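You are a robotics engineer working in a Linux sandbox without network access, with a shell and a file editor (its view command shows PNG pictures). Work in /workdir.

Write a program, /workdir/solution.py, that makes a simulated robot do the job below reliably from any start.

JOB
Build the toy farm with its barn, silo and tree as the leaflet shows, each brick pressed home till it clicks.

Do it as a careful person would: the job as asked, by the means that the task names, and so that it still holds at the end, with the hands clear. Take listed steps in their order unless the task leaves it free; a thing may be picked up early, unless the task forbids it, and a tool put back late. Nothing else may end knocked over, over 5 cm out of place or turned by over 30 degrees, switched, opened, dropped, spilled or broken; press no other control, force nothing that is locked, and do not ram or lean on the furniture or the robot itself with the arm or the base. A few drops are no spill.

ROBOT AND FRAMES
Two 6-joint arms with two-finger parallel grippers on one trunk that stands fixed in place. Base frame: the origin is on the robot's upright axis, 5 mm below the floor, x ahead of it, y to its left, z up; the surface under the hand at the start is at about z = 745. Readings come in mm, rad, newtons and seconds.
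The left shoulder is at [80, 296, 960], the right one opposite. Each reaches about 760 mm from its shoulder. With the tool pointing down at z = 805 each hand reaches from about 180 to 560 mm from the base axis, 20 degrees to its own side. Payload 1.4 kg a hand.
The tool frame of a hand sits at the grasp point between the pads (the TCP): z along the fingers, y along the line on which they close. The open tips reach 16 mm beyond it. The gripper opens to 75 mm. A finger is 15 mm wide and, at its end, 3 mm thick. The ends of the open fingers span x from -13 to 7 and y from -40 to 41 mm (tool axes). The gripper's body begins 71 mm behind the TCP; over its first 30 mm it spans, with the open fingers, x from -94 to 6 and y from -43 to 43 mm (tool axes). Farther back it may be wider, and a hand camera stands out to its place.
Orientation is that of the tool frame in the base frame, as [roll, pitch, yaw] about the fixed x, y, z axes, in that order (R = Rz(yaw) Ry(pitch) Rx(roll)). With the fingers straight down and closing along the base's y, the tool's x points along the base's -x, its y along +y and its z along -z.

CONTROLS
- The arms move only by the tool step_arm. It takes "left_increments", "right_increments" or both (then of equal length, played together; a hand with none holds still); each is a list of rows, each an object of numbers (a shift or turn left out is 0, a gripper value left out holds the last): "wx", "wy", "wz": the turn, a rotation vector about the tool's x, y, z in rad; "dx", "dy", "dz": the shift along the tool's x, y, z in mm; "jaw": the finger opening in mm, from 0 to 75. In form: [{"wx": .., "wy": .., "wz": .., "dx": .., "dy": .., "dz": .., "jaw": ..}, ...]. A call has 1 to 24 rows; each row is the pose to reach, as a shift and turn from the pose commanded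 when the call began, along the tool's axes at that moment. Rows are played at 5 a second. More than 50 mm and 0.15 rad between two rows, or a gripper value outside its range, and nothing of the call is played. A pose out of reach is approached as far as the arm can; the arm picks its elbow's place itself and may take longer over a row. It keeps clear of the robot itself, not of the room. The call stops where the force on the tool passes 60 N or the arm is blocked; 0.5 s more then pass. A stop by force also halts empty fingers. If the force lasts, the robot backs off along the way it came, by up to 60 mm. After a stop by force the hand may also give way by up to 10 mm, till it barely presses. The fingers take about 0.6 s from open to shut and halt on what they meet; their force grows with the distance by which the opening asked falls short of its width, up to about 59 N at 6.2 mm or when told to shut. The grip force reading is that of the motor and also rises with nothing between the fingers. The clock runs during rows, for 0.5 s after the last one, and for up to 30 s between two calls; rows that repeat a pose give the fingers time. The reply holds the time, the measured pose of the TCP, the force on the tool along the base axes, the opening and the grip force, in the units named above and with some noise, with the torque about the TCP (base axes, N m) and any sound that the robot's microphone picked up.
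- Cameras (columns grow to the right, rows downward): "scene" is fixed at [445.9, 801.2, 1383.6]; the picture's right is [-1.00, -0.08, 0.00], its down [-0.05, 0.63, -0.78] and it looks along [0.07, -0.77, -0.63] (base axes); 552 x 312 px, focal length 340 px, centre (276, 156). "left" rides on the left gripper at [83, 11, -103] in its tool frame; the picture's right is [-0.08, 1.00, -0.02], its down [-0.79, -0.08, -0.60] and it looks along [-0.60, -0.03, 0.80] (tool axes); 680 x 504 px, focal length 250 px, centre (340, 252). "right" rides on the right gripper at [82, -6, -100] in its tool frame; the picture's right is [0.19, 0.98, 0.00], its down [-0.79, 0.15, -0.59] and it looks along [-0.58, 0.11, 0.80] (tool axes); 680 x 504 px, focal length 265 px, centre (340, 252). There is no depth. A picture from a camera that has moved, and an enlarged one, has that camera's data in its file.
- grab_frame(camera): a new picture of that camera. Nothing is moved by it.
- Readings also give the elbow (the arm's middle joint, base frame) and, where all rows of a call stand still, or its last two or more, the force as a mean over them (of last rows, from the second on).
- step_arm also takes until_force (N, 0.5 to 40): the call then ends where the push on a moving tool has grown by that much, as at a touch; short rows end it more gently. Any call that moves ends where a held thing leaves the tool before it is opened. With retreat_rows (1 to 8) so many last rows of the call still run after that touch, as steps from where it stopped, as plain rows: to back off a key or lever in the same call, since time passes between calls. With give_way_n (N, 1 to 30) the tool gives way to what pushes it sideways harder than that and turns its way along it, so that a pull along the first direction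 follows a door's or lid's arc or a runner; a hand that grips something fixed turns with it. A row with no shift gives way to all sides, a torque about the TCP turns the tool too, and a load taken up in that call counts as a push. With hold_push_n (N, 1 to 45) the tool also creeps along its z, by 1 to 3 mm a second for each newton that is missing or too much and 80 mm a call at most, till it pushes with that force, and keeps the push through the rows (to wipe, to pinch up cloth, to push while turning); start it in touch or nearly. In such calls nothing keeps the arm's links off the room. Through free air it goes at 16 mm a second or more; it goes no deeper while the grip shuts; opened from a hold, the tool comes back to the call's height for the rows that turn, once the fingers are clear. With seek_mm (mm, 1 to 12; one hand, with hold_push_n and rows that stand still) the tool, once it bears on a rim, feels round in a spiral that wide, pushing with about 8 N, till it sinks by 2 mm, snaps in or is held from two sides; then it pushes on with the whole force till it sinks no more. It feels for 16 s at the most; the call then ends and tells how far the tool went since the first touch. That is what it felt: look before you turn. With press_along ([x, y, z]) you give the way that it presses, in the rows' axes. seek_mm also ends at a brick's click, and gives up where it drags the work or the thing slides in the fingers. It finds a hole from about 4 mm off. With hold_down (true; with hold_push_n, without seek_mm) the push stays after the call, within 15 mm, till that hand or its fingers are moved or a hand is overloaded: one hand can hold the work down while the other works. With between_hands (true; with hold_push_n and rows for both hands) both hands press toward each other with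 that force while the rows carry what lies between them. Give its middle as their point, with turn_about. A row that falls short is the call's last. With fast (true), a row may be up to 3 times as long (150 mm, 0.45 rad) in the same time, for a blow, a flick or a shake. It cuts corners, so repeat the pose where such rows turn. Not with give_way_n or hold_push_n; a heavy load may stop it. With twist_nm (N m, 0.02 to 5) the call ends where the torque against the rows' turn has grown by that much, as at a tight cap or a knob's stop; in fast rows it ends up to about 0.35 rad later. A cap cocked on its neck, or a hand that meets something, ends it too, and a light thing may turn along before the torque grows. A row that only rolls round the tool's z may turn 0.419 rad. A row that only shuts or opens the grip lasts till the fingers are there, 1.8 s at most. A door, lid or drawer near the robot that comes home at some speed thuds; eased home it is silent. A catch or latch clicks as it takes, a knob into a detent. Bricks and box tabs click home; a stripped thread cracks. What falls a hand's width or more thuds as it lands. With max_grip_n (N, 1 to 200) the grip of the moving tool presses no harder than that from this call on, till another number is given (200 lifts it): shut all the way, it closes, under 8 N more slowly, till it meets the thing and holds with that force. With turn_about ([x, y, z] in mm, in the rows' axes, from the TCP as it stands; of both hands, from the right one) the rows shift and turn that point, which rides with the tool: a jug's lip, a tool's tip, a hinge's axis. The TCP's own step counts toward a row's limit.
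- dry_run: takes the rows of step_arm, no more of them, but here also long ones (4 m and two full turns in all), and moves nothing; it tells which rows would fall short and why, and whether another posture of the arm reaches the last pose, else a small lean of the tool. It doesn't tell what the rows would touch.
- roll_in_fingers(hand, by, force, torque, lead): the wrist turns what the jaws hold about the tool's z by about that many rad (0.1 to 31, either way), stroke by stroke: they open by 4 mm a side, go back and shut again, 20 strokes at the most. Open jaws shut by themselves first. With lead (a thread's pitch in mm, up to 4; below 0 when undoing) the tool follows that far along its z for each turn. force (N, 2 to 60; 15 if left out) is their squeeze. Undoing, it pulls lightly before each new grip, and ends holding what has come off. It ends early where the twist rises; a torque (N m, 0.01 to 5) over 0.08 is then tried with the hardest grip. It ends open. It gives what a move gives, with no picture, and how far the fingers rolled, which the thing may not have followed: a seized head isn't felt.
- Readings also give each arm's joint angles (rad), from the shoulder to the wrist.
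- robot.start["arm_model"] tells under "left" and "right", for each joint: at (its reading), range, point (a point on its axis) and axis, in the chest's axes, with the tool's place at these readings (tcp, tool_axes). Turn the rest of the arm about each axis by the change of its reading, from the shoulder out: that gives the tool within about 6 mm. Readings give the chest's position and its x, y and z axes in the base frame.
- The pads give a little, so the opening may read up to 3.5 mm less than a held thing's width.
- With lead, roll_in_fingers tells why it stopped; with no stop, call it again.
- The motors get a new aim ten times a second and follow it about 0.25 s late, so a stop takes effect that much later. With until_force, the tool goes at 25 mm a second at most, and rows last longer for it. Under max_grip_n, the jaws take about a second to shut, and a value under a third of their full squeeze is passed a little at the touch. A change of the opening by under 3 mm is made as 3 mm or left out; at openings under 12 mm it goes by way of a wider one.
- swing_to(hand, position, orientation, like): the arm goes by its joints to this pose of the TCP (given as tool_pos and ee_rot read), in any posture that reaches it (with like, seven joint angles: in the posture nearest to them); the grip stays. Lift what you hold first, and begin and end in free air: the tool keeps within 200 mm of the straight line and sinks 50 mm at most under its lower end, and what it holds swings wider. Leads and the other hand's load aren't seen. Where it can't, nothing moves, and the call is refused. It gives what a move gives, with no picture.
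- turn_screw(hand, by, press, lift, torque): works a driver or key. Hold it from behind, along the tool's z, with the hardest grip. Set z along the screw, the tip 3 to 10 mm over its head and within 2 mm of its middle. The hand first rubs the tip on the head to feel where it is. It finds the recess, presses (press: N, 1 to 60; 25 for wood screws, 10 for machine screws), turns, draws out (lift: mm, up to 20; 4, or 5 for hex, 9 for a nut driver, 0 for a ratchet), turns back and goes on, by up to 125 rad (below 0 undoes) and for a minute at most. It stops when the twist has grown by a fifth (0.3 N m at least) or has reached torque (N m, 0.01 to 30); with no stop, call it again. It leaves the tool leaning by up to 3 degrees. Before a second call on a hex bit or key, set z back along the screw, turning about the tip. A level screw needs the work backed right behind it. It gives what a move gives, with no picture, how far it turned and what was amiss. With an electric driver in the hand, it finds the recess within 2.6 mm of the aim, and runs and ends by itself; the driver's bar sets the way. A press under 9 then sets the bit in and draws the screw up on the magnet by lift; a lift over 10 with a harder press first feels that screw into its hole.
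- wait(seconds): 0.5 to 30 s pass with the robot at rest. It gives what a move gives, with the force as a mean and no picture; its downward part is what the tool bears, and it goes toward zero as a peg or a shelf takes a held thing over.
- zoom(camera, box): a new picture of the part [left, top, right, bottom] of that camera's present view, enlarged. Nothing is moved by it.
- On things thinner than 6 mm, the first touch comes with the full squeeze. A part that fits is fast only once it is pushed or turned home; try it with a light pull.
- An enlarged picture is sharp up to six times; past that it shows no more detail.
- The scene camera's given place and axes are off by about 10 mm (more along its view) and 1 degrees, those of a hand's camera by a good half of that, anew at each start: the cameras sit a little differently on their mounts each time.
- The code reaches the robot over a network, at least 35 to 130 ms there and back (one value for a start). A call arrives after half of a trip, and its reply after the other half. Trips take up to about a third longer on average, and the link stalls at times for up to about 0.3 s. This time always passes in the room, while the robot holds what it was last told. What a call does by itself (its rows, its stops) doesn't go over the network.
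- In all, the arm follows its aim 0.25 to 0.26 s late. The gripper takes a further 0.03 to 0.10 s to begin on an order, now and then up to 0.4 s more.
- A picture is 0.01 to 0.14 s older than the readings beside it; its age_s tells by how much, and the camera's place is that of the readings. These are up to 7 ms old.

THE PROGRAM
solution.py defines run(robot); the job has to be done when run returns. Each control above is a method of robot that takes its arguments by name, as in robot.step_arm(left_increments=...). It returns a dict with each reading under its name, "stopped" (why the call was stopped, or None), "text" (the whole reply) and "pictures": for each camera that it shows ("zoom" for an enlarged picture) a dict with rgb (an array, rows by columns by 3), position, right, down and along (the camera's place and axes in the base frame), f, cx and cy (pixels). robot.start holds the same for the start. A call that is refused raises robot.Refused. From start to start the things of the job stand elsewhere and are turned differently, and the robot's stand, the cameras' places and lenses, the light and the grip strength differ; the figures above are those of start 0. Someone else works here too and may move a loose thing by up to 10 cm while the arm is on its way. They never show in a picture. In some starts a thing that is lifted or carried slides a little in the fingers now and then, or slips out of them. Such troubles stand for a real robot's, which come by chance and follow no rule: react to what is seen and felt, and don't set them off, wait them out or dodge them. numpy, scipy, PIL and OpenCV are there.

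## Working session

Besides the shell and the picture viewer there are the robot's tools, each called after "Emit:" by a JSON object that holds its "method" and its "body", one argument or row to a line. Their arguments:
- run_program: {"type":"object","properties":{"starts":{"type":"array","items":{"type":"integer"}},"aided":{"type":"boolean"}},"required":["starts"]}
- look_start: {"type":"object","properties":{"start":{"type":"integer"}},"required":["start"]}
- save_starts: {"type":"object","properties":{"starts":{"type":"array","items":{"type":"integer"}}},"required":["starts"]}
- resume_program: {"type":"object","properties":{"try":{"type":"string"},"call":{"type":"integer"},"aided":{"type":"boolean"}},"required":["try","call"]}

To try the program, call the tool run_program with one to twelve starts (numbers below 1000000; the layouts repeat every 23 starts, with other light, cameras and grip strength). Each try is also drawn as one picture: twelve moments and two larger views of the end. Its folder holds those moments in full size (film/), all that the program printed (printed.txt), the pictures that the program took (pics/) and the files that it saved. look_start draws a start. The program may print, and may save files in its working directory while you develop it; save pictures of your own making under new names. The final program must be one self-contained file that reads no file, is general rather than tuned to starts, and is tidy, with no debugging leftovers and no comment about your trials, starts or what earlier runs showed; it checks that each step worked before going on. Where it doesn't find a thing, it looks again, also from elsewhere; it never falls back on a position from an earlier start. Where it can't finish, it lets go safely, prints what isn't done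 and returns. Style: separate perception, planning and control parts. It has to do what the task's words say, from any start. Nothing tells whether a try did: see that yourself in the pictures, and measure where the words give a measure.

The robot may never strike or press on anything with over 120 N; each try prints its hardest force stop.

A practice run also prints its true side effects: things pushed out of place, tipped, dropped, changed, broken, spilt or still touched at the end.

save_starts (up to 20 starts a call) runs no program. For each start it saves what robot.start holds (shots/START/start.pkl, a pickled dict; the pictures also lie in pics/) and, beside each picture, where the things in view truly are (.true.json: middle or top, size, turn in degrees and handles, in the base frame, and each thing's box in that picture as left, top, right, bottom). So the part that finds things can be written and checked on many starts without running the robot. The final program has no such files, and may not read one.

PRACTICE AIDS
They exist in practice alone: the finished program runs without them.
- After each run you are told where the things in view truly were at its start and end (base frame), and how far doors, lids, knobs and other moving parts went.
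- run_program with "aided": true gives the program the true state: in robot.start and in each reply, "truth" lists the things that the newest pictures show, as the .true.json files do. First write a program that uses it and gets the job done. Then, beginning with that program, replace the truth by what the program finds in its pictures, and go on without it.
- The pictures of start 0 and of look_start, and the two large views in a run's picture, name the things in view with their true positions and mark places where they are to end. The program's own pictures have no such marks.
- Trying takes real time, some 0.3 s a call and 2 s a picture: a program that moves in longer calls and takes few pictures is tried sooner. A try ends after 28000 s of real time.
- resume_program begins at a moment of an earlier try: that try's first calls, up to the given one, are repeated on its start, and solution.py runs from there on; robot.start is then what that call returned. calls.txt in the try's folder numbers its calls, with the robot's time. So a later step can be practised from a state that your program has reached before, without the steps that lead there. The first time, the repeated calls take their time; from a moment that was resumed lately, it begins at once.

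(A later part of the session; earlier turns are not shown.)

```bash
cd /workdir && cat src/50_control.py src/70_job.py
```

```text
# ======================================================================================
# Control
# ======================================================================================

JOINT_STIFFNESS = np.array([80e3, 80e3, 80e3, 10e3, 10e3, 10e3])
JOINT_FRICTION = np.array([4.5, 17, 6.5, 6.5, 6, 7]) / 1000
READING_NOISE = np.array([0.15] * 3 + [1.5e-3] * 3 + [0.7e-3] * 6)
TO_TOOL = pose(None, -UP * TIP_REACH)
ROW_SHIFT, ROW_TURN, CALL_ROWS = 48.0, 0.145, 24
FULLY_OPEN = 75.0


class Setback(Exception):
    """A step did not work, but may be tried again."""


class Arm:
    """One arm with its hand and camera.

    The joints are springs with friction, so each is sent past its goal by the friction that
    the readings have shown, and by the bend that a wanted force needs.
    """

    def __init__(self, robot, side):
        self.robot, self.side = robot, side
        self.linkage = Linkage(robot.start, side)
        self.calibration = Calibration(self.linkage)
        self.friction, self.droop, self.slack = JOINT_FRICTION.copy(), np.zeros(6), np.zeros(6)
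        self.angles, self.heard = None, ""
        self._read(robot.start)
        self.lens = robot.start["pictures"][side]
        camera = pose(np.stack([self.lens[axis] for axis in ("right", "down", "along")], 1), self.lens["position"])
        self.mount = twist_pose(pose_twist(inverse(self.linkage.forward(self.angles)) @ camera))
        self.relax()

    @property
    def grip(self):
        return self.calibration.grip(self.angles, self.slack)

    def _read(self, reply):
        def reading(name):
            return np.array(reply[f"{self.side}_{name}"], float)

        coarse = reading("joint angles")[JOINTS]
        grip = pose(Rotation.from_euler("xyz", reading("ee_rot")).as_matrix(), reading("tool_pos")) @ inverse(TO_TOOL)
        levers = np.vstack([self.linkage.levers(coarse), np.eye(6)]) / READING_NOISE[:, None]
        missed = np.r_[pose_gap(self.linkage.forward(coarse), grip), np.zeros(6)] / READING_NOISE
        angles = coarse + np.linalg.lstsq(levers, missed, rcond=None)[0]
        if self.angles is not None:
            self.slack = (self.slack + (angles - self.angles) / 0.002).clip(-1, 1)
        self.angles, self.opening, self.force = angles, float(reading("opening")), reading("ft_force")
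        self.heard += reply["text"].lower()

    def relax(self):
        """Makes the pose in which the arm stands its commanded pose."""
        self.aim = self.angles + self.droop
        tool = self.linkage.forward(self.aim) @ TO_TOOL
        self._read(self.robot.swing_to(hand=self.side, position=tool[:3, 3].tolist(),
                                       orientation=Rotation.from_matrix(tool[:3, :3]).as_euler("xyz").tolist()))

    def _in_rows(self, start, end):
        """The way between two sets of angles, in steps that each fit into a row."""
        for count in itertools.count(2):
            path = np.linspace(start, end, count)
            tools = self.linkage.forward(path) @ TO_TOOL
            gaps = np.array([pose_gap(*pair) for pair in zip(tools, tools[1:])])
            if norm(gaps[:, :3]).max() < ROW_SHIFT and norm(gaps[:, 3:]).max() < ROW_TURN:
                return list(path[1:])

    def _play(self, aims, jaw=None):
        """Sends the joints through a list of commanded angles."""
        path = [self.aim]
        for aim in aims:
            path += self._in_rows(path[-1], aim)
        for first in range(0, len(path) - 1, CALL_ROWS):
            part = np.array(path[first:first + CALL_ROWS + 1])
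            origin, *tools = self.linkage.forward(part) @ TO_TOOL
            rows = [dict(zip(("dx", "dy", "dz", "wx", "wy", "wz"), pose_twist(inverse(origin) @ tool).tolist()))
                    for tool in tools]
            if jaw is not None:
                rows[0]["jaw"] = float(jaw)
            reply = self.robot.step_arm(**{f"{self.side}_increments": rows})
            self._read(reply)
            self.aim = part[-1]
            if reply["stopped"] or "out of reach" in reply["text"]:
                self.relax()
                raise Setback(f"the {self.side} arm did not get there: {reply['stopped'] or 'out of reach'}")

    def follow(self, path, jaw=None):
        """Moves through joint angles in free air, and learns from how the joints come to rest."""
        steps = np.diff(np.vstack([self.angles, path]), axis=0)
        senses = (steps / 0.002).clip(-1, 1)
        before = self.angles
        self._play(path + self.droop + self.friction * senses, jaw)
        sense = senses[-1]
        telling = (np.abs(sense) == 1) & ((self.angles - before) * sense > 0.002)
        surprise = telling * (self.aim - self.angles - self.droop - self.friction * sense).clip(-0.008, 0.008)
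        self.droop = self.droop + 0.25 * surprise
        self.friction = (self.friction + 0.12 * surprise * sense).clip(0.5 * JOINT_FRICTION, 2 * JOINT_FRICTION)

    def line_to(self, grip, stride=15.0):
        """Joint angles along the straight way to a grip frame, slowing toward its end."""
        start = self.grip
        gap = pose_gap(start, grip)
        count = int(max(norm(gap[:3]) / stride, norm(gap[3:]) / 0.1)) + 1
        shares = 1 - np.linspace(1, 0, count + 1)[1:] ** 1.4
        grips = [pose(rotation(gap[3:] * share) @ start[:3, :3], start[:3, 3] + gap[:3] * share) for share in shares]
        return self.calibration.angles(np.array(grips), self.angles, self.slack)[0]

    def move(self, grip, jaw=None):
        self.follow(self.line_to(grip), jaw)

    def settle(self, grip, level, upright, tries=6):
        """Moves until the readings are within so many mm of a grip frame, sideways and in height."""
        for _ in range(tries):
            gap = pose_gap(self.grip, grip)
            SHOW('    settle', TW(gap), self.friction * 1000, self.droop * 1000)  #DBG
            if norm(gap[:2]) < level and abs(gap[2]) < upright and norm(gap[3:]) < level * DEG:
                break
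            self.move(grip)

    def bend(self, angles, point, force):
        """How far the commands must lie beyond the angles for the hand to press down at a point."""
        arm = point - self.calibration.grip(angles)[:3, 3]
        levers = self.linkage.levers(angles + self.calibration.errors[1])
        return levers.T @ np.r_[-UP * force, np.cross(arm, -UP * force)] / JOINT_STIFFNESS

    def push(self, grips, forces, point):
        """Goes through grip frames and presses down with a force in each, at a point of the grip frame."""
        path = self.calibration.angles(np.array(grips), self.angles, self.slack)[0]
        senses = (np.diff(np.vstack([self.angles, path]), axis=0) / 0.002).clip(-1, 1)
        bends = [self.bend(angles, apply(grip, point), force) for angles, grip, force in zip(path, grips, forces)]
        self._play(path + self.droop + self.friction * senses + bends)

    def ease(self, jaw=None, rows=2):
        """Takes all push off the joints, then sets the fingers."""
        self._play(np.linspace(self.aim, self.angles + self.droop, rows + 1)[1:], jaw)

    def frame_around(self, points, border=14):
        """The part of the camera's picture that holds the points."""
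        local = apply(inverse(self.grip @ self.mount), points)
        size = np.array(self.lens["rgb"].shape[1::-1])
        pixels = local[:, :2] / local[:, 2:].clip(20) * self.lens["f"] + [self.lens["cx"], self.lens["cy"]]
        low, high = (pixels.min(0) - border).clip(0, size), (pixels.max(0) + border).clip(0, size)
        half = size / 2 * np.clip(((high - low) / size).max(), 0.27, 0.8)
        middle = ((low + high) / 2).clip(half, size - half)
        return np.r_[middle - half, middle + half]

    def take_picture(self, box):
        picture = self.robot.zoom(camera=self.side, box=[float(edge) for edge in box])["pictures"]["zoom"]
        DBG('pic', side=self.side, pic=picture, q=self.angles, slack=self.slack, camera=self.grip @ self.mount, grip=self.grip, opening=self.opening)  #DBG
        return View(picture, self.grip @ self.mount)

    def look(self, points=None, box=None):
        view = self.take_picture(self.frame_around(points) if box is None else box)
        view.cover_hand(self.grip, self.opening)
        return view

    def find_mount(self):
        """Works out from the sight of the open fingers where the camera really sits on the hand."""
        self.ease(FULLY_OPEN, 1)
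        view = self.take_picture(self.frame_around(apply(self.grip, [[0, -75, -8], [0, 75, -8]])))
        view.camera = inverse(TO_TOOL) @ self.mount
        fit = find_fingers(view, self.opening)
        if fit.outline > 0.55:
            self.mount = inverse(fit.place) @ view.camera
        DBG('mount', side=self.side, fit=fit.outline, place=fit.place, mount=self.mount)  #DBG
        return fit.outline > 0.55


# ======================================================================================
# The job
# ======================================================================================

IN_HAND = np.array([3, 3, 3, 2 * DEG, 2 * DEG, 0.2])
NEAR_TABLE = np.array([20, 20, 2, 0.2 * DEG, 0.2 * DEG, 0.5])
SURVEY_BOXES = [(0, 0, 370, 274), (155, 0, 525, 274), (310, 0, 680, 274)]


def disc(point, radius):
    return point + radius * direction(np.arange(8) * np.pi / 4)


class Builder:
    def __init__(self, robot):
        self.arms = [Arm(robot, side) for side in ("left", "right")]
        self.scene = Scene([arm.calibration for arm in self.arms])
        self.parked, self.in_hand = set(), None

    def park(self, arm):
        if arm not in self.parked:
            side = np.sign(arm.linkage.foot[1])
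            rest = hand_pose([290, side * 460, self.scene.table + 170], side * 0.6)
            arm.follow(route(self.scene, arm, rest, FULLY_OPEN), FULLY_OPEN)
            self.parked.add(arm)

    def go(self, arm, grip, opening=None, piece=None):
        """Takes a hand, with the piece it holds, to a grip frame, once the other arm is out of the way."""
        for other in self.arms:
            if other is not arm:
                self.park(other)
        self.parked.discard(arm)
        load = apply(self.in_hand, piece.shape.skin) if piece else None
        arm.follow(route(self.scene, arm, grip, max(arm.opening, opening or 0), load), opening)

    def go_to_see(self, arm, point, height, turn=0.0, tilt=10 * DEG):
        grip = vantage(self.scene, arm, np.array([*point[:2], self.scene.table]), height, turn, tilt)
        if grip is not None:
            self.go(arm, grip, FULLY_OPEN)
        return grip is not None

    def find_base(self, arm):
        scene = self.scene
        spots = [] if scene.base is None else [scene.base[:2, 3]]
        for spot in spots + [(460, 0), (600, 0), (460, 200), (460, -200), (330, 0)]:
            if self.go_to_see(arm, spot, 270) and any(scene.sight_base(arm, arm.look(box=SURVEY_BOXES[k])) for k in (1, 0, 2)):
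                return
        raise Setback("the base plate was not found")

    def calibrate(self, arm):
        scene = self.scene
        for turn in (0, 0.6, -0.6):
            if self.go_to_see(arm, arm.linkage.foot * [0, 0.5, 0] + [430, 0, 0], 270, turn) and arm.find_mount():
                break
        self.find_base(arm)
        for height, turn, tilt in ((190, -60, 0), (200, 0, 30), (190, 60, 10), (180, 0, 0)):
            if self.go_to_see(arm, scene.base[:3, 3], height, turn * DEG, tilt * DEG):
                scene.sight_base(arm, arm.look(apply(scene.base, BASE.corners)))

    def survey(self, arm, spots):
        side = np.sign(arm.linkage.foot[1])
        for x, y in spots:
            if self.scene.missing() and self.go_to_see(arm, (x, side * y), 290, 0, 5 * DEG):
                for box in SURVEY_BOXES:
                    self.scene.sight_pieces(arm.look(box=box))
        self.scene.mark_ground()

    def approach(self, arm, piece, grip, opening):
        """Goes to a grip frame over a piece and looks. Tells whether the piece still lies as planned."""
        planned = piece.place
        self.go(arm, grip, opening)
        self.scene.sight_pieces(arm.look(disc(piece.middle, piece.shape.radius + 45)))
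        gap = pose_gap(planned, piece.place)
        turn = wrap(gap[5], piece.shape.period)
        piece.place = piece.place @ flat_pose(0, 0, 0, turn - gap[5])
        SHOW('  approach', piece in self.scene.pieces, gap[:3], turn / DEG)  #DBG
        return piece in self.scene.pieces and norm(gap[:2]) < 10 and abs(turn) < 8 * DEG

    def pick(self, arm, piece, grasp):
        shape = piece.shape
        SHOW('PICK', piece.kind, arm.side, piece.middle, 'tilt', grasp.tilt / DEG, 'width', grasp.width)  #DBG
        if not self.approach(arm, piece, raised(piece.place @ grasp.grip, grasp.hover), grasp.opening(FINGER_ROOM)):
            raise Setback(f"the {piece.kind} is not where it was")
        arm.settle(raised(piece.place @ grasp.grip, 22), 4, 5, 2)
        arm.move(raised(piece.place @ grasp.grip, 1.5))
        view = arm.look(apply(piece.place, shape.outline))
        fit = refit(view, MODELS[shape], piece.place, NEAR_TABLE, 6, SMALL_TURNS)
        DBG('fit', kind=piece.kind, place=fit.place, expected=piece.place, stage='low')  #DBG
        SHOW('  low look', fit.outline, fit.studs, TW(pose_gap(piece.place, fit.place)), 'z', fit.place[2, 3] - self.scene.table)  #DBG
        if fit.score > 0.4:
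            piece.place = fit.place
        arm.settle(piece.place @ grasp.grip, 1.8, 1.5 if shape.height > PLATE_HEIGHT else 0.8)
        arm.ease(0, 1)
        self.in_hand = inverse(arm.grip) @ piece.place
        self.in_hand[1, 3] = 0
        SHOW('  gripped', arm.opening, TW(self.in_hand @ grasp.grip))  #DBG
        self.check_load(arm, piece, grasp)
        self.scene.pieces.remove(piece)
        arm.move(raised(arm.grip, 15))

    def check_load(self, arm, piece, grasp):
        if not -3.5 < arm.opening - grasp.width < 1.5:
            raise Setback(f"the {piece.kind} is not between the fingers")

    def sight_load(self, arm, piece, view):
        fit = refit(view, MODELS[piece.shape], arm.grip @ self.in_hand, IN_HAND, 5, SMALL_TURNS)
        DBG('fit', kind=piece.kind, place=fit.place, expected=arm.grip @ self.in_hand, stage='hand')  #DBG
        SHOW('  in hand', fit.outline, fit.studs, TW(inverse(arm.grip) @ fit.place @ inverse(self.in_hand)))  #DBG
        self.in_hand = inverse(arm.grip) @ fit.place
        view.cover(apply(fit.place, piece.shape.outline))

    def let_go(self, arm, opening):
        arm.ease(rows=3)
        arm.ease(opening, 1)

    def put_down(self, arm, piece, grasp, place):
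        SHOW('PUT', piece.kind, place[:3, 3])  #DBG
        grip = place @ inverse(self.in_hand)
        self.go(arm, raised(grip, 15), piece=piece)
        self.check_load(arm, piece, grasp)
        arm.push([raised(grip, z) for z in (8, 3, 0, -1, -1)], [0, 0, 1, 2, 2], self.in_hand[:3, 3])
        piece.place = flat_pose(*(arm.grip @ self.in_hand)[:2, 3], self.scene.table, yaw_of(arm.grip @ self.in_hand))
        SHOW('  put z', (arm.grip @ self.in_hand)[2, 3] - self.scene.table)  #DBG
        self.scene.pieces.append(piece)
        self.let_go(arm, grasp.opening(FINGER_ROOM))
        arm.move(raised(arm.grip, 30))

    def drag(self, arm, piece, first, last):
        SHOW('DRAG', piece.kind, arm.side, piece.middle, last[:3, 3] - first[:3, 3], first[:3, 2])  #DBG
        self.go(arm, raised(first, DRAG_HOVER), 0)
        arm.push([raised(first, z) for z in (14, 7, 2, -2, -3)], [0, 0, 0, 2, 3], np.zeros(3))
        SHOW('  drag contact', TW(pose_gap(first, arm.grip)), arm.force)  #DBG
        shift = last[:3, 3] - first[:3, 3]
        grips = shifted(raised(first, -3), np.linspace(0, shift, int(norm(shift) / 10) + 2))
        arm.push(grips, [3] * len(grips), np.zeros(3))
        SHOW('  drag end', TW(pose_gap(last, arm.grip)), arm.force)  #DBG
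        piece.place = shifted(piece.place, (arm.grip[:3, 3] - first[:3, 3]) * [1, 1, 0])
        arm.ease()
        arm.move(raised(arm.grip, DRAG_HOVER))

    def inspect(self, piece):
        arm = min(self.arms, key=lambda arm: norm(piece.middle - arm.linkage.foot))
        if self.go_to_see(arm, piece.middle, 190):
            self.scene.sight_pieces(arm.look(disc(piece.middle, 100)))

    def shift_base(self, shift):
        scene = self.scene
        goal = shifted(scene.base, shift)
        arm, grip = plan_base_grip(scene, self.arms, shift)
        SHOW('SHIFT BASE', arm.side, shift, TW(grip))  #DBG
        self.go(arm, raised(scene.base @ grip, 20), STUD_GRIP + 4)
        scene.sight_base(arm, arm.look(disc((scene.base @ grip)[:3, 3], 70)))
        arm.settle(raised(scene.base @ grip, 6), 1.0, 1.5)
        arm.push([scene.base @ grip] * 2, [1, 2], np.zeros(3))
        SHOW('  base contact', TW(pose_gap(scene.base @ grip, arm.grip)))  #DBG
        arm._play([arm.aim], 0)
        start = arm.grip
        grips = shifted(start, np.linspace(0, shift, int(norm(shift) / 10) + 2))
        arm.push(list(grips) + [grips[-1]], [1] * (len(grips) + 1), np.zeros(3))
        SHOW('  base end', arm.opening, TW(pose_gap(grips[-1], arm.grip)))  #DBG
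        self.let_go(arm, STUD_GRIP + 4)
        scene.surveyor.plate[:2] += (arm.grip - start)[:2, 3]
        scene.surveyor.plate_may_have_moved()
        scene.base = scene.surveyor.base
        arm.move(raised(arm.grip, HOVER))
        if not scene.sight_base(arm, arm.look(apply(scene.base, BASE.corners))):
            self.find_base(arm)
        SHOW('  base left', TW(pose_gap(scene.base, goal)))  #DBG

    def misfit(self, arm, piece, seat, learn=False):
        """Looks at the held piece and the plate together; gives the piece's pose in its seat's frame."""
        scene = self.scene
        beneath = apply(scene.base, seat[:3, 3] * [0.75, 0.75, 0])
        view = arm.look(np.vstack([apply(arm.grip @ self.in_hand, piece.shape.outline), disc(beneath, 58)]))
        self.sight_load(arm, piece, view)
        if not scene.sight_base(arm, view, learn):
            raise Setback("the base plate is not where it was")
        return inverse(scene.base @ seat) @ arm.grip @ self.in_hand

    def press_home(self, arm, piece, grasp, step, seat):
        scene = self.scene
        aside = away_from_neighbours(scene, step)

        def grip_at(height, offset=0.0):
            return scene.base @ shifted(seat, UP * height + aside * offset) @ inverse(self.in_hand)

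        SHOW('PLACE', step, arm.side, aside)  #DBG
        self.go(arm, grip_at(SEAT_HOVER if norm(aside) else 18, 4), piece=piece)
        self.check_load(arm, piece, grasp)
        SHOW('  hover', TW(self.misfit(arm, piece, seat, True)))
        if norm(aside):
            arm.settle(grip_at(26, 4), 2.5, 3)
            arm.move(grip_at(8, 4))
        for attempt in range(6):
            for _ in range(4):
                arm.settle(grip_at(7, 0.3), 0.6, 1.3)
                off = self.misfit(arm, piece, seat)
                SHOW('  aligned', TW(off))  #DBG
                if norm(off[:2, 3]) < 0.9:
                    break
            arm.push([grip_at(3.5), grip_at(3.5)], [2, 4], self.in_hand[:3, 3])
            arm.heard = ""
            SHOW('  touch', TW(self.misfit(arm, piece, seat)), arm.force)
            for force in (10, 20, 30, 42):
                here = arm.grip
                goal = pose(grip_at(0), here[:3, 3])
                arm.push([goal] * 2, [force - 4, force], self.in_hand[:3, 3])
                off = self.misfit(arm, piece, seat)
                SHOW('  press', force, TW(off), arm.force)  #DBG
                if "click" in arm.heard or off[2, 3] < 0.5:
                    break
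            scene.surveyor.plate_may_have_moved()
            if "click" in arm.heard or off[2, 3] < 0.5:
                break
            arm.ease(rows=4)
            arm.move(raised(arm.grip, 4))
        else:
            raise Setback(f"the {step} did not click")
        self.let_go(arm, grasp.opening(RELEASE_ROOM))
        arm.move(raised(arm.grip, 35))
        scene.add_built(step)

    def bring_nearer(self, piece, onward, keep_clear):
        plan = plan_ferry(self.scene, self.arms, piece, onward, keep_clear)
        if plan:
            arm, grasp, place = plan
            self.pick(arm, piece, grasp)
            self.put_down(arm, piece, grasp, place)
            return
        self.inspect(piece)
        plan = plan_drag(self.scene, self.arms, piece) if piece in self.scene.pieces else None
        if not plan:
            raise Setback(f"the {piece.kind} cannot be reached")
        self.drag(plan[0], piece, *plan[1:])
        self.inspect(piece)

    def build(self, step):
        scene = self.scene
        for _ in range(6):
            pieces = [piece for piece in scene.pieces if piece.kind == step.kind]
            plan = plan_fetch(scene, self.arms, step, pieces)
            if plan:
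                piece, arm, grasp, seat = plan
                self.pick(arm, piece, grasp)
                return self.press_home(arm, piece, grasp, step, seat)
            onward = {key: cost for key, (cost, _) in seatings(scene, self.arms, step).items()}
            self.bring_nearer(min(pieces, key=lambda piece: norm(piece.middle - scene.base[:3, 3])), onward, swept_by_base(scene, 0))

    def prepare(self):
        scene = self.scene
        for arm in self.arms:
            self.calibrate(arm)
            self.survey(arm, [(300, 250), (460, 300), (650, 250)])
        for arm in self.arms[::-1]:
            self.survey(arm, [(320, 40), (560, 40), (620, 450), (380, 500)])
        SHOW('missing', scene.missing(), [(p.kind, np.round(p.lightness, 2).tolist()) for p in scene.pieces if p.shape is ROUND])  #DBG
        shift = plan_base_shift(scene, self.arms)
        for piece in pieces_in_way(scene, shift):
            self.bring_nearer(piece, {}, swept_by_base(scene, shift))
        if norm(shift):
            self.shift_base(shift)


def run(robot):
    builder = Builder(robot)
    builder.prepare()
    fails = 0
    for step in DESIGN[:NSTEPS]:
        while step not in builder.scene.built:
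            try:
                builder.build(step)
            except Setback as setback:
                SHOW('SETBACK', setback)
                fails += 1
                if fails > 3 or 'where it was' not in str(setback) or 'base' in str(setback): raise
```

```bash
cd /workdir && cut -c1-260 runs/012_start22/trace.txt | head -150; echo ------; cut -c1-400 runs/012_start19/trace.txt | tail -20
```

```text
[8 14s]   base refit weak None
[8 14s]   sighting 1.23 [-0.3  0.1  9.5 -0.4 -3.4  0. ]
[10 18s]   sighting 2.27 [-1.1  3.8  1.8 -0.4 -0.6  0.2]
[12 22s]   sighting 2.36 [-0.8 -1.4 -1.2  0.  -0.1 -0.1]
[14 25s]   sighting 0.8 [-0.9  0.7 -0.1  0.1 -0.1 -0. ]
[16 29s]   sighting 3.95 [-0.4 -1.5  0.  -0.1  0.  -0.2]
[18 33s]   new red brick [362.4 187.5 754.8] 41.95 0.89 0.82 []
[18 33s]   new green brick [337.3 -28.2 754.1] 23.32 0.9 0.74 []
[18 33s]   new blue round [344.6 133.8 754.8] -43.28 0.85 0.77 []
[18 33s]   new white round [401.7 -30.  755.5] 16.55 0.73 0.8 []
[18 33s]   new brown round [ 342.1 -139.1  755.1] -12.38 0.83 0.5 []
[19 33s]   new red brick [382.9 354.1 754.9] 109.88 0.9 0.94 []
[20 33s]   new red brick [487.9 556.4 754.8] 14.56 0.86 0.75 []
[20 33s]   new grey slope [552.1 485.2 755.3] 71.81 0.69 0.76 []
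[20 33s]   new white tile [438.4 444.  749.3] 151.63 0.88 0.88 []
[22 37s]   new green beam [418.6 122.3 755.1] -36.77 0.87 1.03 []
[22 37s]   new white plate [486.4 253.4 750.1] -15.06 0.96 0.87 []
[22 37s]   new red brick [585.5 229.9 754.9] 64.35 0.89 0.73 []
[23 37s]   new blue round [548.5 365.3 755. ] -29.12 0.87 0.76 []
[26 41s]   new grey slope [ 573.  -128.5  755.1] 102.52 0.67 0.84 []
[27 41s]   new white round [669.5 412.3 755.6] -5.0 0.91 0.99 []
[34 55s]   base refit weak (np.float32(0.13953152), np.float32(0.06558334), 1.0)
[34 55s]   sighting 1.36 [ 9.5 -2.1  2.1  0.3  0.6 -2. ]
[36 59s]   sighting 3.27 [ 2.  -1.9 -2.2 -0.4 -0.4  0. ]
[38 62s]   sighting 2.58 [ 0.2  1.5  1.3  0.2 -0.1  0.1]
[40 66s]   sighting 0.57 [-0.1 -0.4 -0.8  0.   0.1 -0. ]
[42 69s]   sighting 0.07 [-0.  -0.   0.   0.  -0.  -0.1]
[44 74s]   new yellow brick [ 341.4 -254.4  755.6] -6.72 0.91 1.0 []
[45 74s]   new grey slope [ 483.4 -142.4  755.4] -11.38 0.72 0.6 []
[48 77s]   new grey slope [ 493.4 -326.6  755.7] 153.48 0.78 1.06 []
[49 77s]   new red brick [ 593.7 -227.7  754.9] 116.52 0.88 0.83 []
[86 121s]   new white round [315.6 529.5 756.1] -6.67 0.83 1.1 []
[87 121s] missing set() [('blue round', [-0.4399999976158142, -0.4300000071525574, -0.4300000071525574, -0.1899999976158142, -0.17000000178813934]), ('white round', [0.25999999046325684, 0.1899999976158142, 0.4099999964237213, 0.4399999976158142, 0.30000001192
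[87 121s] base shift [-96  36   0] worst 0.19 unmoved [50.]
[87 121s]   ferry cost 3.12
[87 121s] PICK red brick left [362.3 187.5 754.9] tilt 8.0 width 31.8
[89 127s]   approach True [-6.5 -0.2 -0.4] -0.16
[89 127s]     settle [ -7.9  -1.5 -20.3  -0.3  -0.2  -0.7] [ 5.  14.5  7.2  6.4  6.2  7. ] [-0.9 -1.   0.3 -0.3  0.4  0. ]
[90 128s]     settle [-0.8 -1.4  0.3 -0.1  0.  -0.2] [ 5.5 14.3  7.4  6.3  6.2  7. ] [ 0.2 -1.5  0.6 -0.1  0.4  0. ]
[92 130s]   low look 0.91 0.75 [ 0.8 -0.4  0.4 -0.2 -0.2  0.1] z -0.5
[92 130s]     settle [ 1.1 -1.7 -0.8 -0.2 -0.2 -0.1] [ 5.5 14.4  7.1  6.2  6.2  7. ] [ 0.2 -1.4  0.   0.1  0.4  0. ]
[93 131s]     settle [ 1.6 -0.2  0.8 -0.2 -0.3 -0.1] [ 5.3 14.1  7.1  6.6  6.2  7. ] [-0.3 -1.9  0.  -0.6  0.4  0. ]
[94 132s]   gripped 30.6 [-1.5 -0.  -0.5 -0.1 -0.4  0.1]
[95 133s] PUT red brick [335.8 435.1 745.8]
[97 139s]   put z 1.18
[100 142s]   ferry cost 3.29
[100 142s] PICK green beam left [411.3 125.2 754.3] tilt 16.0 width 31.8
[102 146s]   approach True [0. 0. 0.] 0.0
[102 146s]     settle [  2.2  -2.3 -18.8  -0.1  -0.1  -0.4] [ 5.3 13.9  8.3  5.5  6.2  7.3] [-0.3  0.7 -3.   1.1  0.3 -0.6]
[103 147s]     settle [ 0.3 -1.2  0.9 -0.2 -0.   0.1] [ 5.3 13.8  8.1  5.3  6.2  7.3] [-0.3  0.4 -3.6  1.5  0.3 -0.6]
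[105 148s]   low look 0.91 0.84 [ 1.3 -2.4  0.5 -0.3 -0.3  0.1] z -0.59
[105 148s]     settle [ 2.3 -3.7 -0.1 -0.5 -0.7 -0.2] [ 5.3 13.5  8.2  6.   6.2  7.3] [-0.3 -0.3 -3.2  0.   0.3 -0.6]
[106 149s]     settle [-1.7  0.5 -0.8  0.2  0.3 -0.1] [ 5.4 13.5  8.2  5.4  6.1  7.2] [ 0.  -0.3 -3.2  1.3  0.6 -0.9]
[107 150s]   gripped 30.6 [1.8 0.  0.4 0.  0.4 0.1]
[108 152s] PUT green beam [479.8 -14.9 745.8]
[110 156s]   put z -0.43
[113 160s] SHIFT BASE left [-96  36   0] [ -8.    0.    7.9   0.  164.    0. ]
[115 163s]   sighting 1.3 [ 0.2 -0.4  0.7  0.  -0.1  0. ]
[115 163s]     settle [ -2.5   3.8 -17.8   0.    0.5   0.4] [ 5.4 15.2  8.   5.8  6.1  7.2] [ 0.  -0.9  1.4 -0.9  0.6 -0.9]
[116 164s]     settle [ 1.1 -0.8  2.6 -0.1 -0.2  0. ] [ 5.4 14.9  7.3  5.3  6.1  7.2] [ 0.1 -1.5  0.   0.1  0.6 -0.9]
[117 166s]     settle [-2.   0.4 -4.1  0.1  0.1 -0.1] [ 5.4 14.9  6.3  4.4  6.1  7.2] [ 0.1 -1.5  2.  -1.9  0.6 -0.9]
[118 166s]     settle [-2.6 -0.  -2.  -0.2  0.5  0.1] [ 5.4 14.9  7.3  4.4  5.2  6.7] [ 0.1 -1.5  4.  -1.9 -1.2  0. ]
[119 167s]     settle [-0.4  0.4 -0.7 -0.   0.1 -0. ] [ 5.4 14.9  7.9  4.4  5.4  6.6] [ 0.1 -1.5  5.2 -1.9 -1.5 -0.3]
[120 168s]   base contact [-1.8  0.6  2.   0.2  0.2 -0. ]
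[122 173s]   base end 56.4 [ 1.6 -0.  -0.4 -0.1 -0.3 -0.1]
[126 178s]   sighting 0.47 [-0.   0.  -0.3 -0.1  0.1 -0. ]
[126 178s]   base left [-2.5  0.3 -0.5 -0.1  0.1  0.1]
[126 178s] PICK red brick left [382.9 354.1 754.9] tilt 8.0 width 47.8
[128 183s]   approach True [-6.4  0.2  0.7] 0.02
[128 183s]     settle [ -4.    1.9 -18.4  -0.2  -0.    0.1] [ 5.6 14.2  7.9  5.9  5.1  6.8] [-0.2 -0.1  1.2  1.3 -0.9 -0.7]
[129 184s]     settle [ 2.6  0.3  2.  -0.1 -0.4  0.1] [ 5.7 14.   7.1  5.7  5.1  6.7] [-0.6 -0.7 -0.4  1.9 -0.9 -0.5]
[131 185s]   low look 0.95 0.74 [ 0.3  0.6  0.1 -0.  -0.2 -0.1] z -0.08
[131 185s]     settle [ 1.6  0.5  0.1 -0.1 -0.4 -0.2] [ 5.7 13.5  6.8  5.3  5.1  6.7] [-0.6 -1.6 -1.1  2.6 -0.9 -0.5]
[132 187s]   gripped 46.7 [-0.3 -0.1  0.2 -0.3 -0.3  0.2]
[133 188s] PLACE red brick of step 2 left [0. 0. 0.]
[135 192s]   in hand 0.92 0.65 [ 0.1  0.  -0.6 -0.2 -0.2 -0.4]
[135 192s]   sighting 0.91 [-0.5 -0.7 -0.4  0.   0.1 -0.1]
[135 192s]   hover [ 2.8  1.2 17.6  0.1 -0.2  0.3]
[135 192s]     settle [  3.    0.6 -10.6   0.1  -0.2  -0.3] [ 5.6 13.9  7.5  5.6  5.7  6.7] [-1.  -2.1 -2.7  3.2  0.4 -0.5]
[136 193s]     settle [-0.9  0.7 -0.7  0.2  0.3 -0.1] [ 5.6 14.3  7.5  5.2  5.7  6.9] [-1.  -1.4 -2.7  4.1  0.4 -0.9]
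[137 194s]     settle [ 1.1  0.   0.8  0.  -0.3  0. ] [ 5.6 14.   7.5  5.   5.7  6.9] [-1.  -1.9 -2.7  3.9  0.4 -0.9]
[138 195s]     settle [-0.  -0.8 -0.4 -0.2  0.1 -0.1] [ 5.6 13.8  7.5  5.   5.3  6.9] [-1.  -1.5 -2.7  3.9 -0.4 -0.9]
[139 196s]     settle [ 0.  -0.1 -0.  -0.1  0.1  0. ] [ 5.1 13.8  7.5  5.   5.7  6.9] [-2.  -1.5 -2.7  3.9 -1.3 -0.9]
[140 196s]   in hand 0.93 0.63 [-0.1 -0.   0.1  0.2  0.   0.1]
[140 196s]   aligned [-0.4 -0.3  7.3 -0.   0.1 -0.2]
[142 197s]   in hand 0.91 0.69 [ 0.  -0.  -0.1 -0.  -0.  -0. ]
[142 197s]   touch [ 1.2 -0.4  3.9 -0.1 -0.4  0.1] [-0.3  0.3  4.4]
[144 199s]   in hand 0.92 0.68 [ 0.   0.   0.  -0.1  0.1 -0. ]
[144 199s]   press 10 [ 1.2 -0.5  3.7 -0.1 -0.  -0. ] [ 1.8 -0.5  8.5]
[146 200s]   in hand 0.93 0.67 [-0.  -0.   0.   0.1 -0.   0. ]
[146 200s]   press 20 [ 1.2 -0.4  3.7 -0.  -0.  -0.1] [ 1.1  0.1 17.7]
[148 201s]   in hand 0.91 0.67 [ 0.  0. -0. -0. -0. -0.]
[148 201s]   base refit weak (np.float32(0.28224403), np.float32(-0.00898235), 0.2266610597140454)
[148 201s]   press 30 [-23.5  73.2   3.8  -0.   -0.   89.9] [-1.4  1.2 27.7]
[150 205s]   in hand 0.74 0.63 [-0.  -0.  -0.   0.1 -0.3  0.1]
[150 205s]   base refit weak (np.float32(0.16979815), np.float32(0.0086063), 0.5944233206590621)
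[150 205s]   press 42 [  3.2   3.4   3.6   0.7   0.6 -88.4] [ 1.7 -0.8 39.2]
[152 207s]     settle [-1.2  3.1 -6.5  2.8  0.2 88.2] [ 5.1 14.2  7.4  4.1  5.7  6.9] [-2.  -2.2 -2.4  1.9 -1.3 -0.9]
[153 211s]     settle [-2.1  1.9 -3.9  0.3  0.5  0.1] [ 5.1 14.2  7.4  4.1  6.1  6.9] [-2.  -2.2 -2.4  1.9 -0.5 -0.8]
[154 212s]     settle [-1.9  1.6 -3.8  0.3  0.5  0.2] [ 5.1 14.2  7.4  4.1  6.1  6.9] [-2.  -2.2 -2.4  1.9 -0.5 -0.8]
[155 213s]     settle [-1.8  1.8 -3.9  0.3  0.5 -0.1] [ 5.1 14.2  7.4  4.1  6.1  6.5] [-2.  -2.2 -2.4  1.9 -0.5 -1.7]
[156 214s]     settle [-1.9  1.7 -3.8  0.3  0.5 -0.1] [ 5.1 14.2  7.4  4.1  6.1  6.9] [-2.  -2.2 -2.4  1.9 -0.5 -2.6]
[157 215s]     settle [-2.   1.8 -3.9  0.3  0.5 -0.1] [ 5.2 14.2  7.4  4.1  6.1  6.9] [-2.2 -2.2 -2.4  1.9 -0.5 -2.6]
[159 216s]   in hand 0.91 0.63 [-0.1 -0.   0.1 -0.1  0.1 -0. ]
[159 216s]   aligned [ 4.5 -5.3  3.8 -0.1 -1.   1.4]
[159 216s]     settle [ 3.2 -6.1  3.2 -0.3 -1.  -1.4] [ 5.2 14.2  7.4  4.1  6.1  6.9] [-2.2 -2.2 -2.4  1.9 -0.5 -2.6]
[160 217s]     settle [ 2.5 -2.   1.9 -0.  -0.7 -0.3] [ 5.8 14.8  7.7  4.1  5.6  6.9] [-1.  -3.5 -3.   1.9  0.5 -2.6]
[161 218s]     settle [-1.5  0.2 -1.6 -0.1  0.3  0.1] [ 5.7 14.4  7.3  4.1  5.2  6.9] [-1.2 -2.7 -2.3  1.8 -0.3 -2.6]
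[162 219s]     settle [-0.   0.2 -0.7  0.2 -0.  -0.1] [ 5.3 14.4  7.3  4.1  4.8  6.9] [-0.5 -2.7 -2.3  1.8  0.5 -2.6]
[163 219s]   in hand 0.95 0.64 [ 0.1 -0.  -0.1  0.1  0.1  0. ]
[163 219s]   aligned [-0.  -0.1  7.9  0.2 -0.   0. ]
[165 220s]   in hand 0.93 0.67 [-0.1 -0.   0.  -0.1 -0.2  0. ]
[165 220s]   base refit weak (np.float32(0.42663166), np.float32(0.8984539), 0.20353238015138772)
[165 220s]   touch [-88.5 -27.    3.8  -0.4  -0.3 -90. ] [-1.3 -0.2  4. ]
[167 224s]   in hand 0.81 0.76 [-0.  -0.  -0.   0.1 -0.7  0. ]
[167 224s]   base refit weak (np.float32(0.03579747), np.float32(0.18537179), 0.7880932556203164)
[167 224s]   press 10 [-25.1  11.3   4.2   0.4   2.   88.3] [ 0.5 -1.5  7.8]
[169 227s]   in hand 0.91 0.66 [ 0.2  0.  -0.1 -0.   0.8 -0. ]
[169 227s]   base refit weak (np.float32(0.22931522), np.float32(1.0108902), 0.29575094657130835)
[169 227s]   press 20 [-30.2  -7.2   4.5  -1.9  -0.    0.7] [ 1.2  2.  18.7]
[171 228s]   in hand 0.9 0.66 [ 0.  -0.  -0.  -0.  -0.1 -0.1]
[171 228s]   base refit weak (np.float32(0.18874626), np.float32(0.18217464), 0.28499156829679595)
[171 228s]   press 30 [-30.5  -7.4   3.7  -0.    0.2  -0. ] [-2.1  0.6 27.6]
[173 230s]   in hand 0.9 0.66 [ 0.   0.  -0.   0.1  0.   0. ]
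[173 230s]   base refit weak (np.float32(-0.0042293286), np.float32(0.13667063), 0.21997471554993678)
[173 230s]   press 42 [-30.5  -7.4   3.7   0.    0.2  -0. ] [-3.1  1.3 38.5]
[175 232s]     settle [-36.7   0.6  -3.9   0.5   1.    0.1] [ 5.3 14.4  7.1  4.2  4.8  6.9] [-0.5 -2.7 -1.8  2.   0.5 -2.6]
[176 233s]     settle [-4.   1.8 -2.5  0.5  0.9  0. ] [ 5.4 13.5  7.4  3.2  4.8  7. ] [-0.4 -0.9 -1.3  4.   0.5 -2.5]
[177 234s]     settle [-3.4  1.6 -2.2  0.4  0.7  0.1] [ 5.4 13.5  7.4  3.9  4.8  7. ] [-0.4 -0.9 -1.3  5.4  0.5 -2.5]
[178 235s]     settle [-3.1  1.7 -2.2  0.4  0.6  0.1] [ 5.4 13.5  7.4  3.9  4.8  7. ] [-0.4 -0.9 -1.3  5.4  0.5 -2.5]
[179 236s]     settle [-3.2  1.6 -2.5  0.4  0.7  0.1] [ 5.4 13.5  7.4  3.9  4.8  7. ] [-0.4 -0.9 -1.3  5.4  0.5 -2.5]
[180 237s]     settle [-3.3  1.7 -2.4  0.4  0.7  0.1] [ 5.4 13.5  7.4  3.9  4.8  7. ] [-0.4 -0.9 -1.3  5.4  0.5 -2.5]
[182 238s]   in hand 0.95 0.64 [-0.1 -0.   0.1 -0.  -0.2  0. ]
[182 238s]   base refit weak (np.float32(0.22276337), np.float32(1.0259097), 0.10143097643097643)
[182 238s]   aligned [-3.5 -2.2  3.8 -0.2 -0.3 -0.5]
[182 238s]     settle [-3.9 -1.5  3.2 -0.3 -0.3  0.5] [ 5.4 13.5  7.4  3.9  4.8  7. ] [-0.4 -0.9 -1.3  5.4  0.5 -2.5]
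[183 239s]     settle [ 0.3 -0.5  1.1 -0.  -0.3 -0.2] [ 5.6 14.2  7.8  3.9  4.7  6.9] [ 0.  -2.4 -0.4  5.4  0.8 -2.7]
[184 239s]   in hand 0.93 0.63 [ 0.1  0.  -0.  -0.1  0.2 -0.1]
[184 239s]   base refit weak (np.float32(0.31440696), np.float32(1.0299312), 0.13240857503152584)
[184 239s]   aligned [ 1.1 -0.6  5.7 -0.1 -0.6  0.2]
[184 239s]     settle [ 0.9 -0.7  1.3 -0.2 -0.6 -0.2] [ 5.6 14.2  7.8  3.9  4.7  6.9] [ 0.  -2.4 -0.4  5.4  0.8 -2.7]
[185 240s]     settle [ 1.6 -0.5 -0.5 -0.2 -0.3  0.3] [ 5.6 14.1  7.9  4.9  4.7  6.4] [ 0.  -2.2 -0.3  3.4  0.8 -1.7]
[186 241s]     settle [ 2.7 -0.6  0.8 -0.1 -0.4 -0.2] [ 5.3 14.1  7.9  5.2  4.7  5.9] [ 0.5 -2.2 -0.3  2.7  0.8 -2.7]
[187 242s]     settle [ 0.2 -0.2 -0.1 -0.1 -0.   0.1] [ 5.3 14.1  7.8  5.2  4.7  5.8] [ 0.5 -2.2 -0.2  2.7  0.8 -2.4]
[188 242s]   in hand 0.94 0.63 [-0.  -0.   0.   0.1 -0.1  0.1]
[188 242s]   base refit weak (np.float32(0.0702127), np.float32(0.18321827), 0.13156788566624633)
[188 242s]   aligned [ 0.4 -0.1  7.2  0.   0.  -0.2]
[190 243s]   in hand 0.95 0.68 [ 0.  -0.  -0.  -0.   0.1 -0.1]
[190 243s]   base refit weak (np.float32(0.22630148), np.float32(1.0271609), 0.13125788809423644)
[190 243s]   touch [ 0.4 -0.3  3.7 -0.  -0.   0.1] [-1.1  1.4  4.4]
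------
  File "solution.py", line 1726, in prepare
    self.survey(arm, [(300, 250), (460, 300), (650, 250)])
    ~~~~~~~~~~~^^^^^^^^^^^^^^^^^^^^^^^^^^^^^^^^^^^^^^^^^^^
  File "solution.py", line 1536, in survey
    if self.scene.missing() and self.go_to_see(arm, (x, side * y), 290, 0, 5 * DEG):
                                ~~~~~~~~~~~~~~^^^^^^^^^^^^^^^^^^^^^^^^^^^^^^^^^^^^^
  File "solution.py", line 1512, in go_to_see
    self.go(arm, grip, FULLY_OPEN)
    ~~~~~~~^^^^^^^^^^^^^^^^^^^^^^^
  File "solution.py", line 1507, in go
    arm.follow(route(self.scene, arm, grip, max(arm.opening, opening or 0), load), opening)
    ~~~~~~~~~~^^^^^^^^^^^^^^^^^^^^^^^^^^^^^^^^^^^^^^^^^^^^^^^^^^^^^^^^^^^^^^^^^^^^^^^^^^^^^
  File "solution.py", line 1103, in follow
    self._play(path + self.droop + self.friction * senses, jaw)
    ~~~~~~~~~~^^^^^^^^^^^^^^^^^^^^^^^^^^^^^^^^^^^^^^^^^^^^^^^^^
  File "solution.py", line 1096, in _play
    raise Setback(f"the {self.side} arm did not get there: {reply['stopped'] or 'out of reach'}")
<run_path>.Setback: the left arm did not get there: out of reach

[18 28s] real 22.27 cpu 1.25
```

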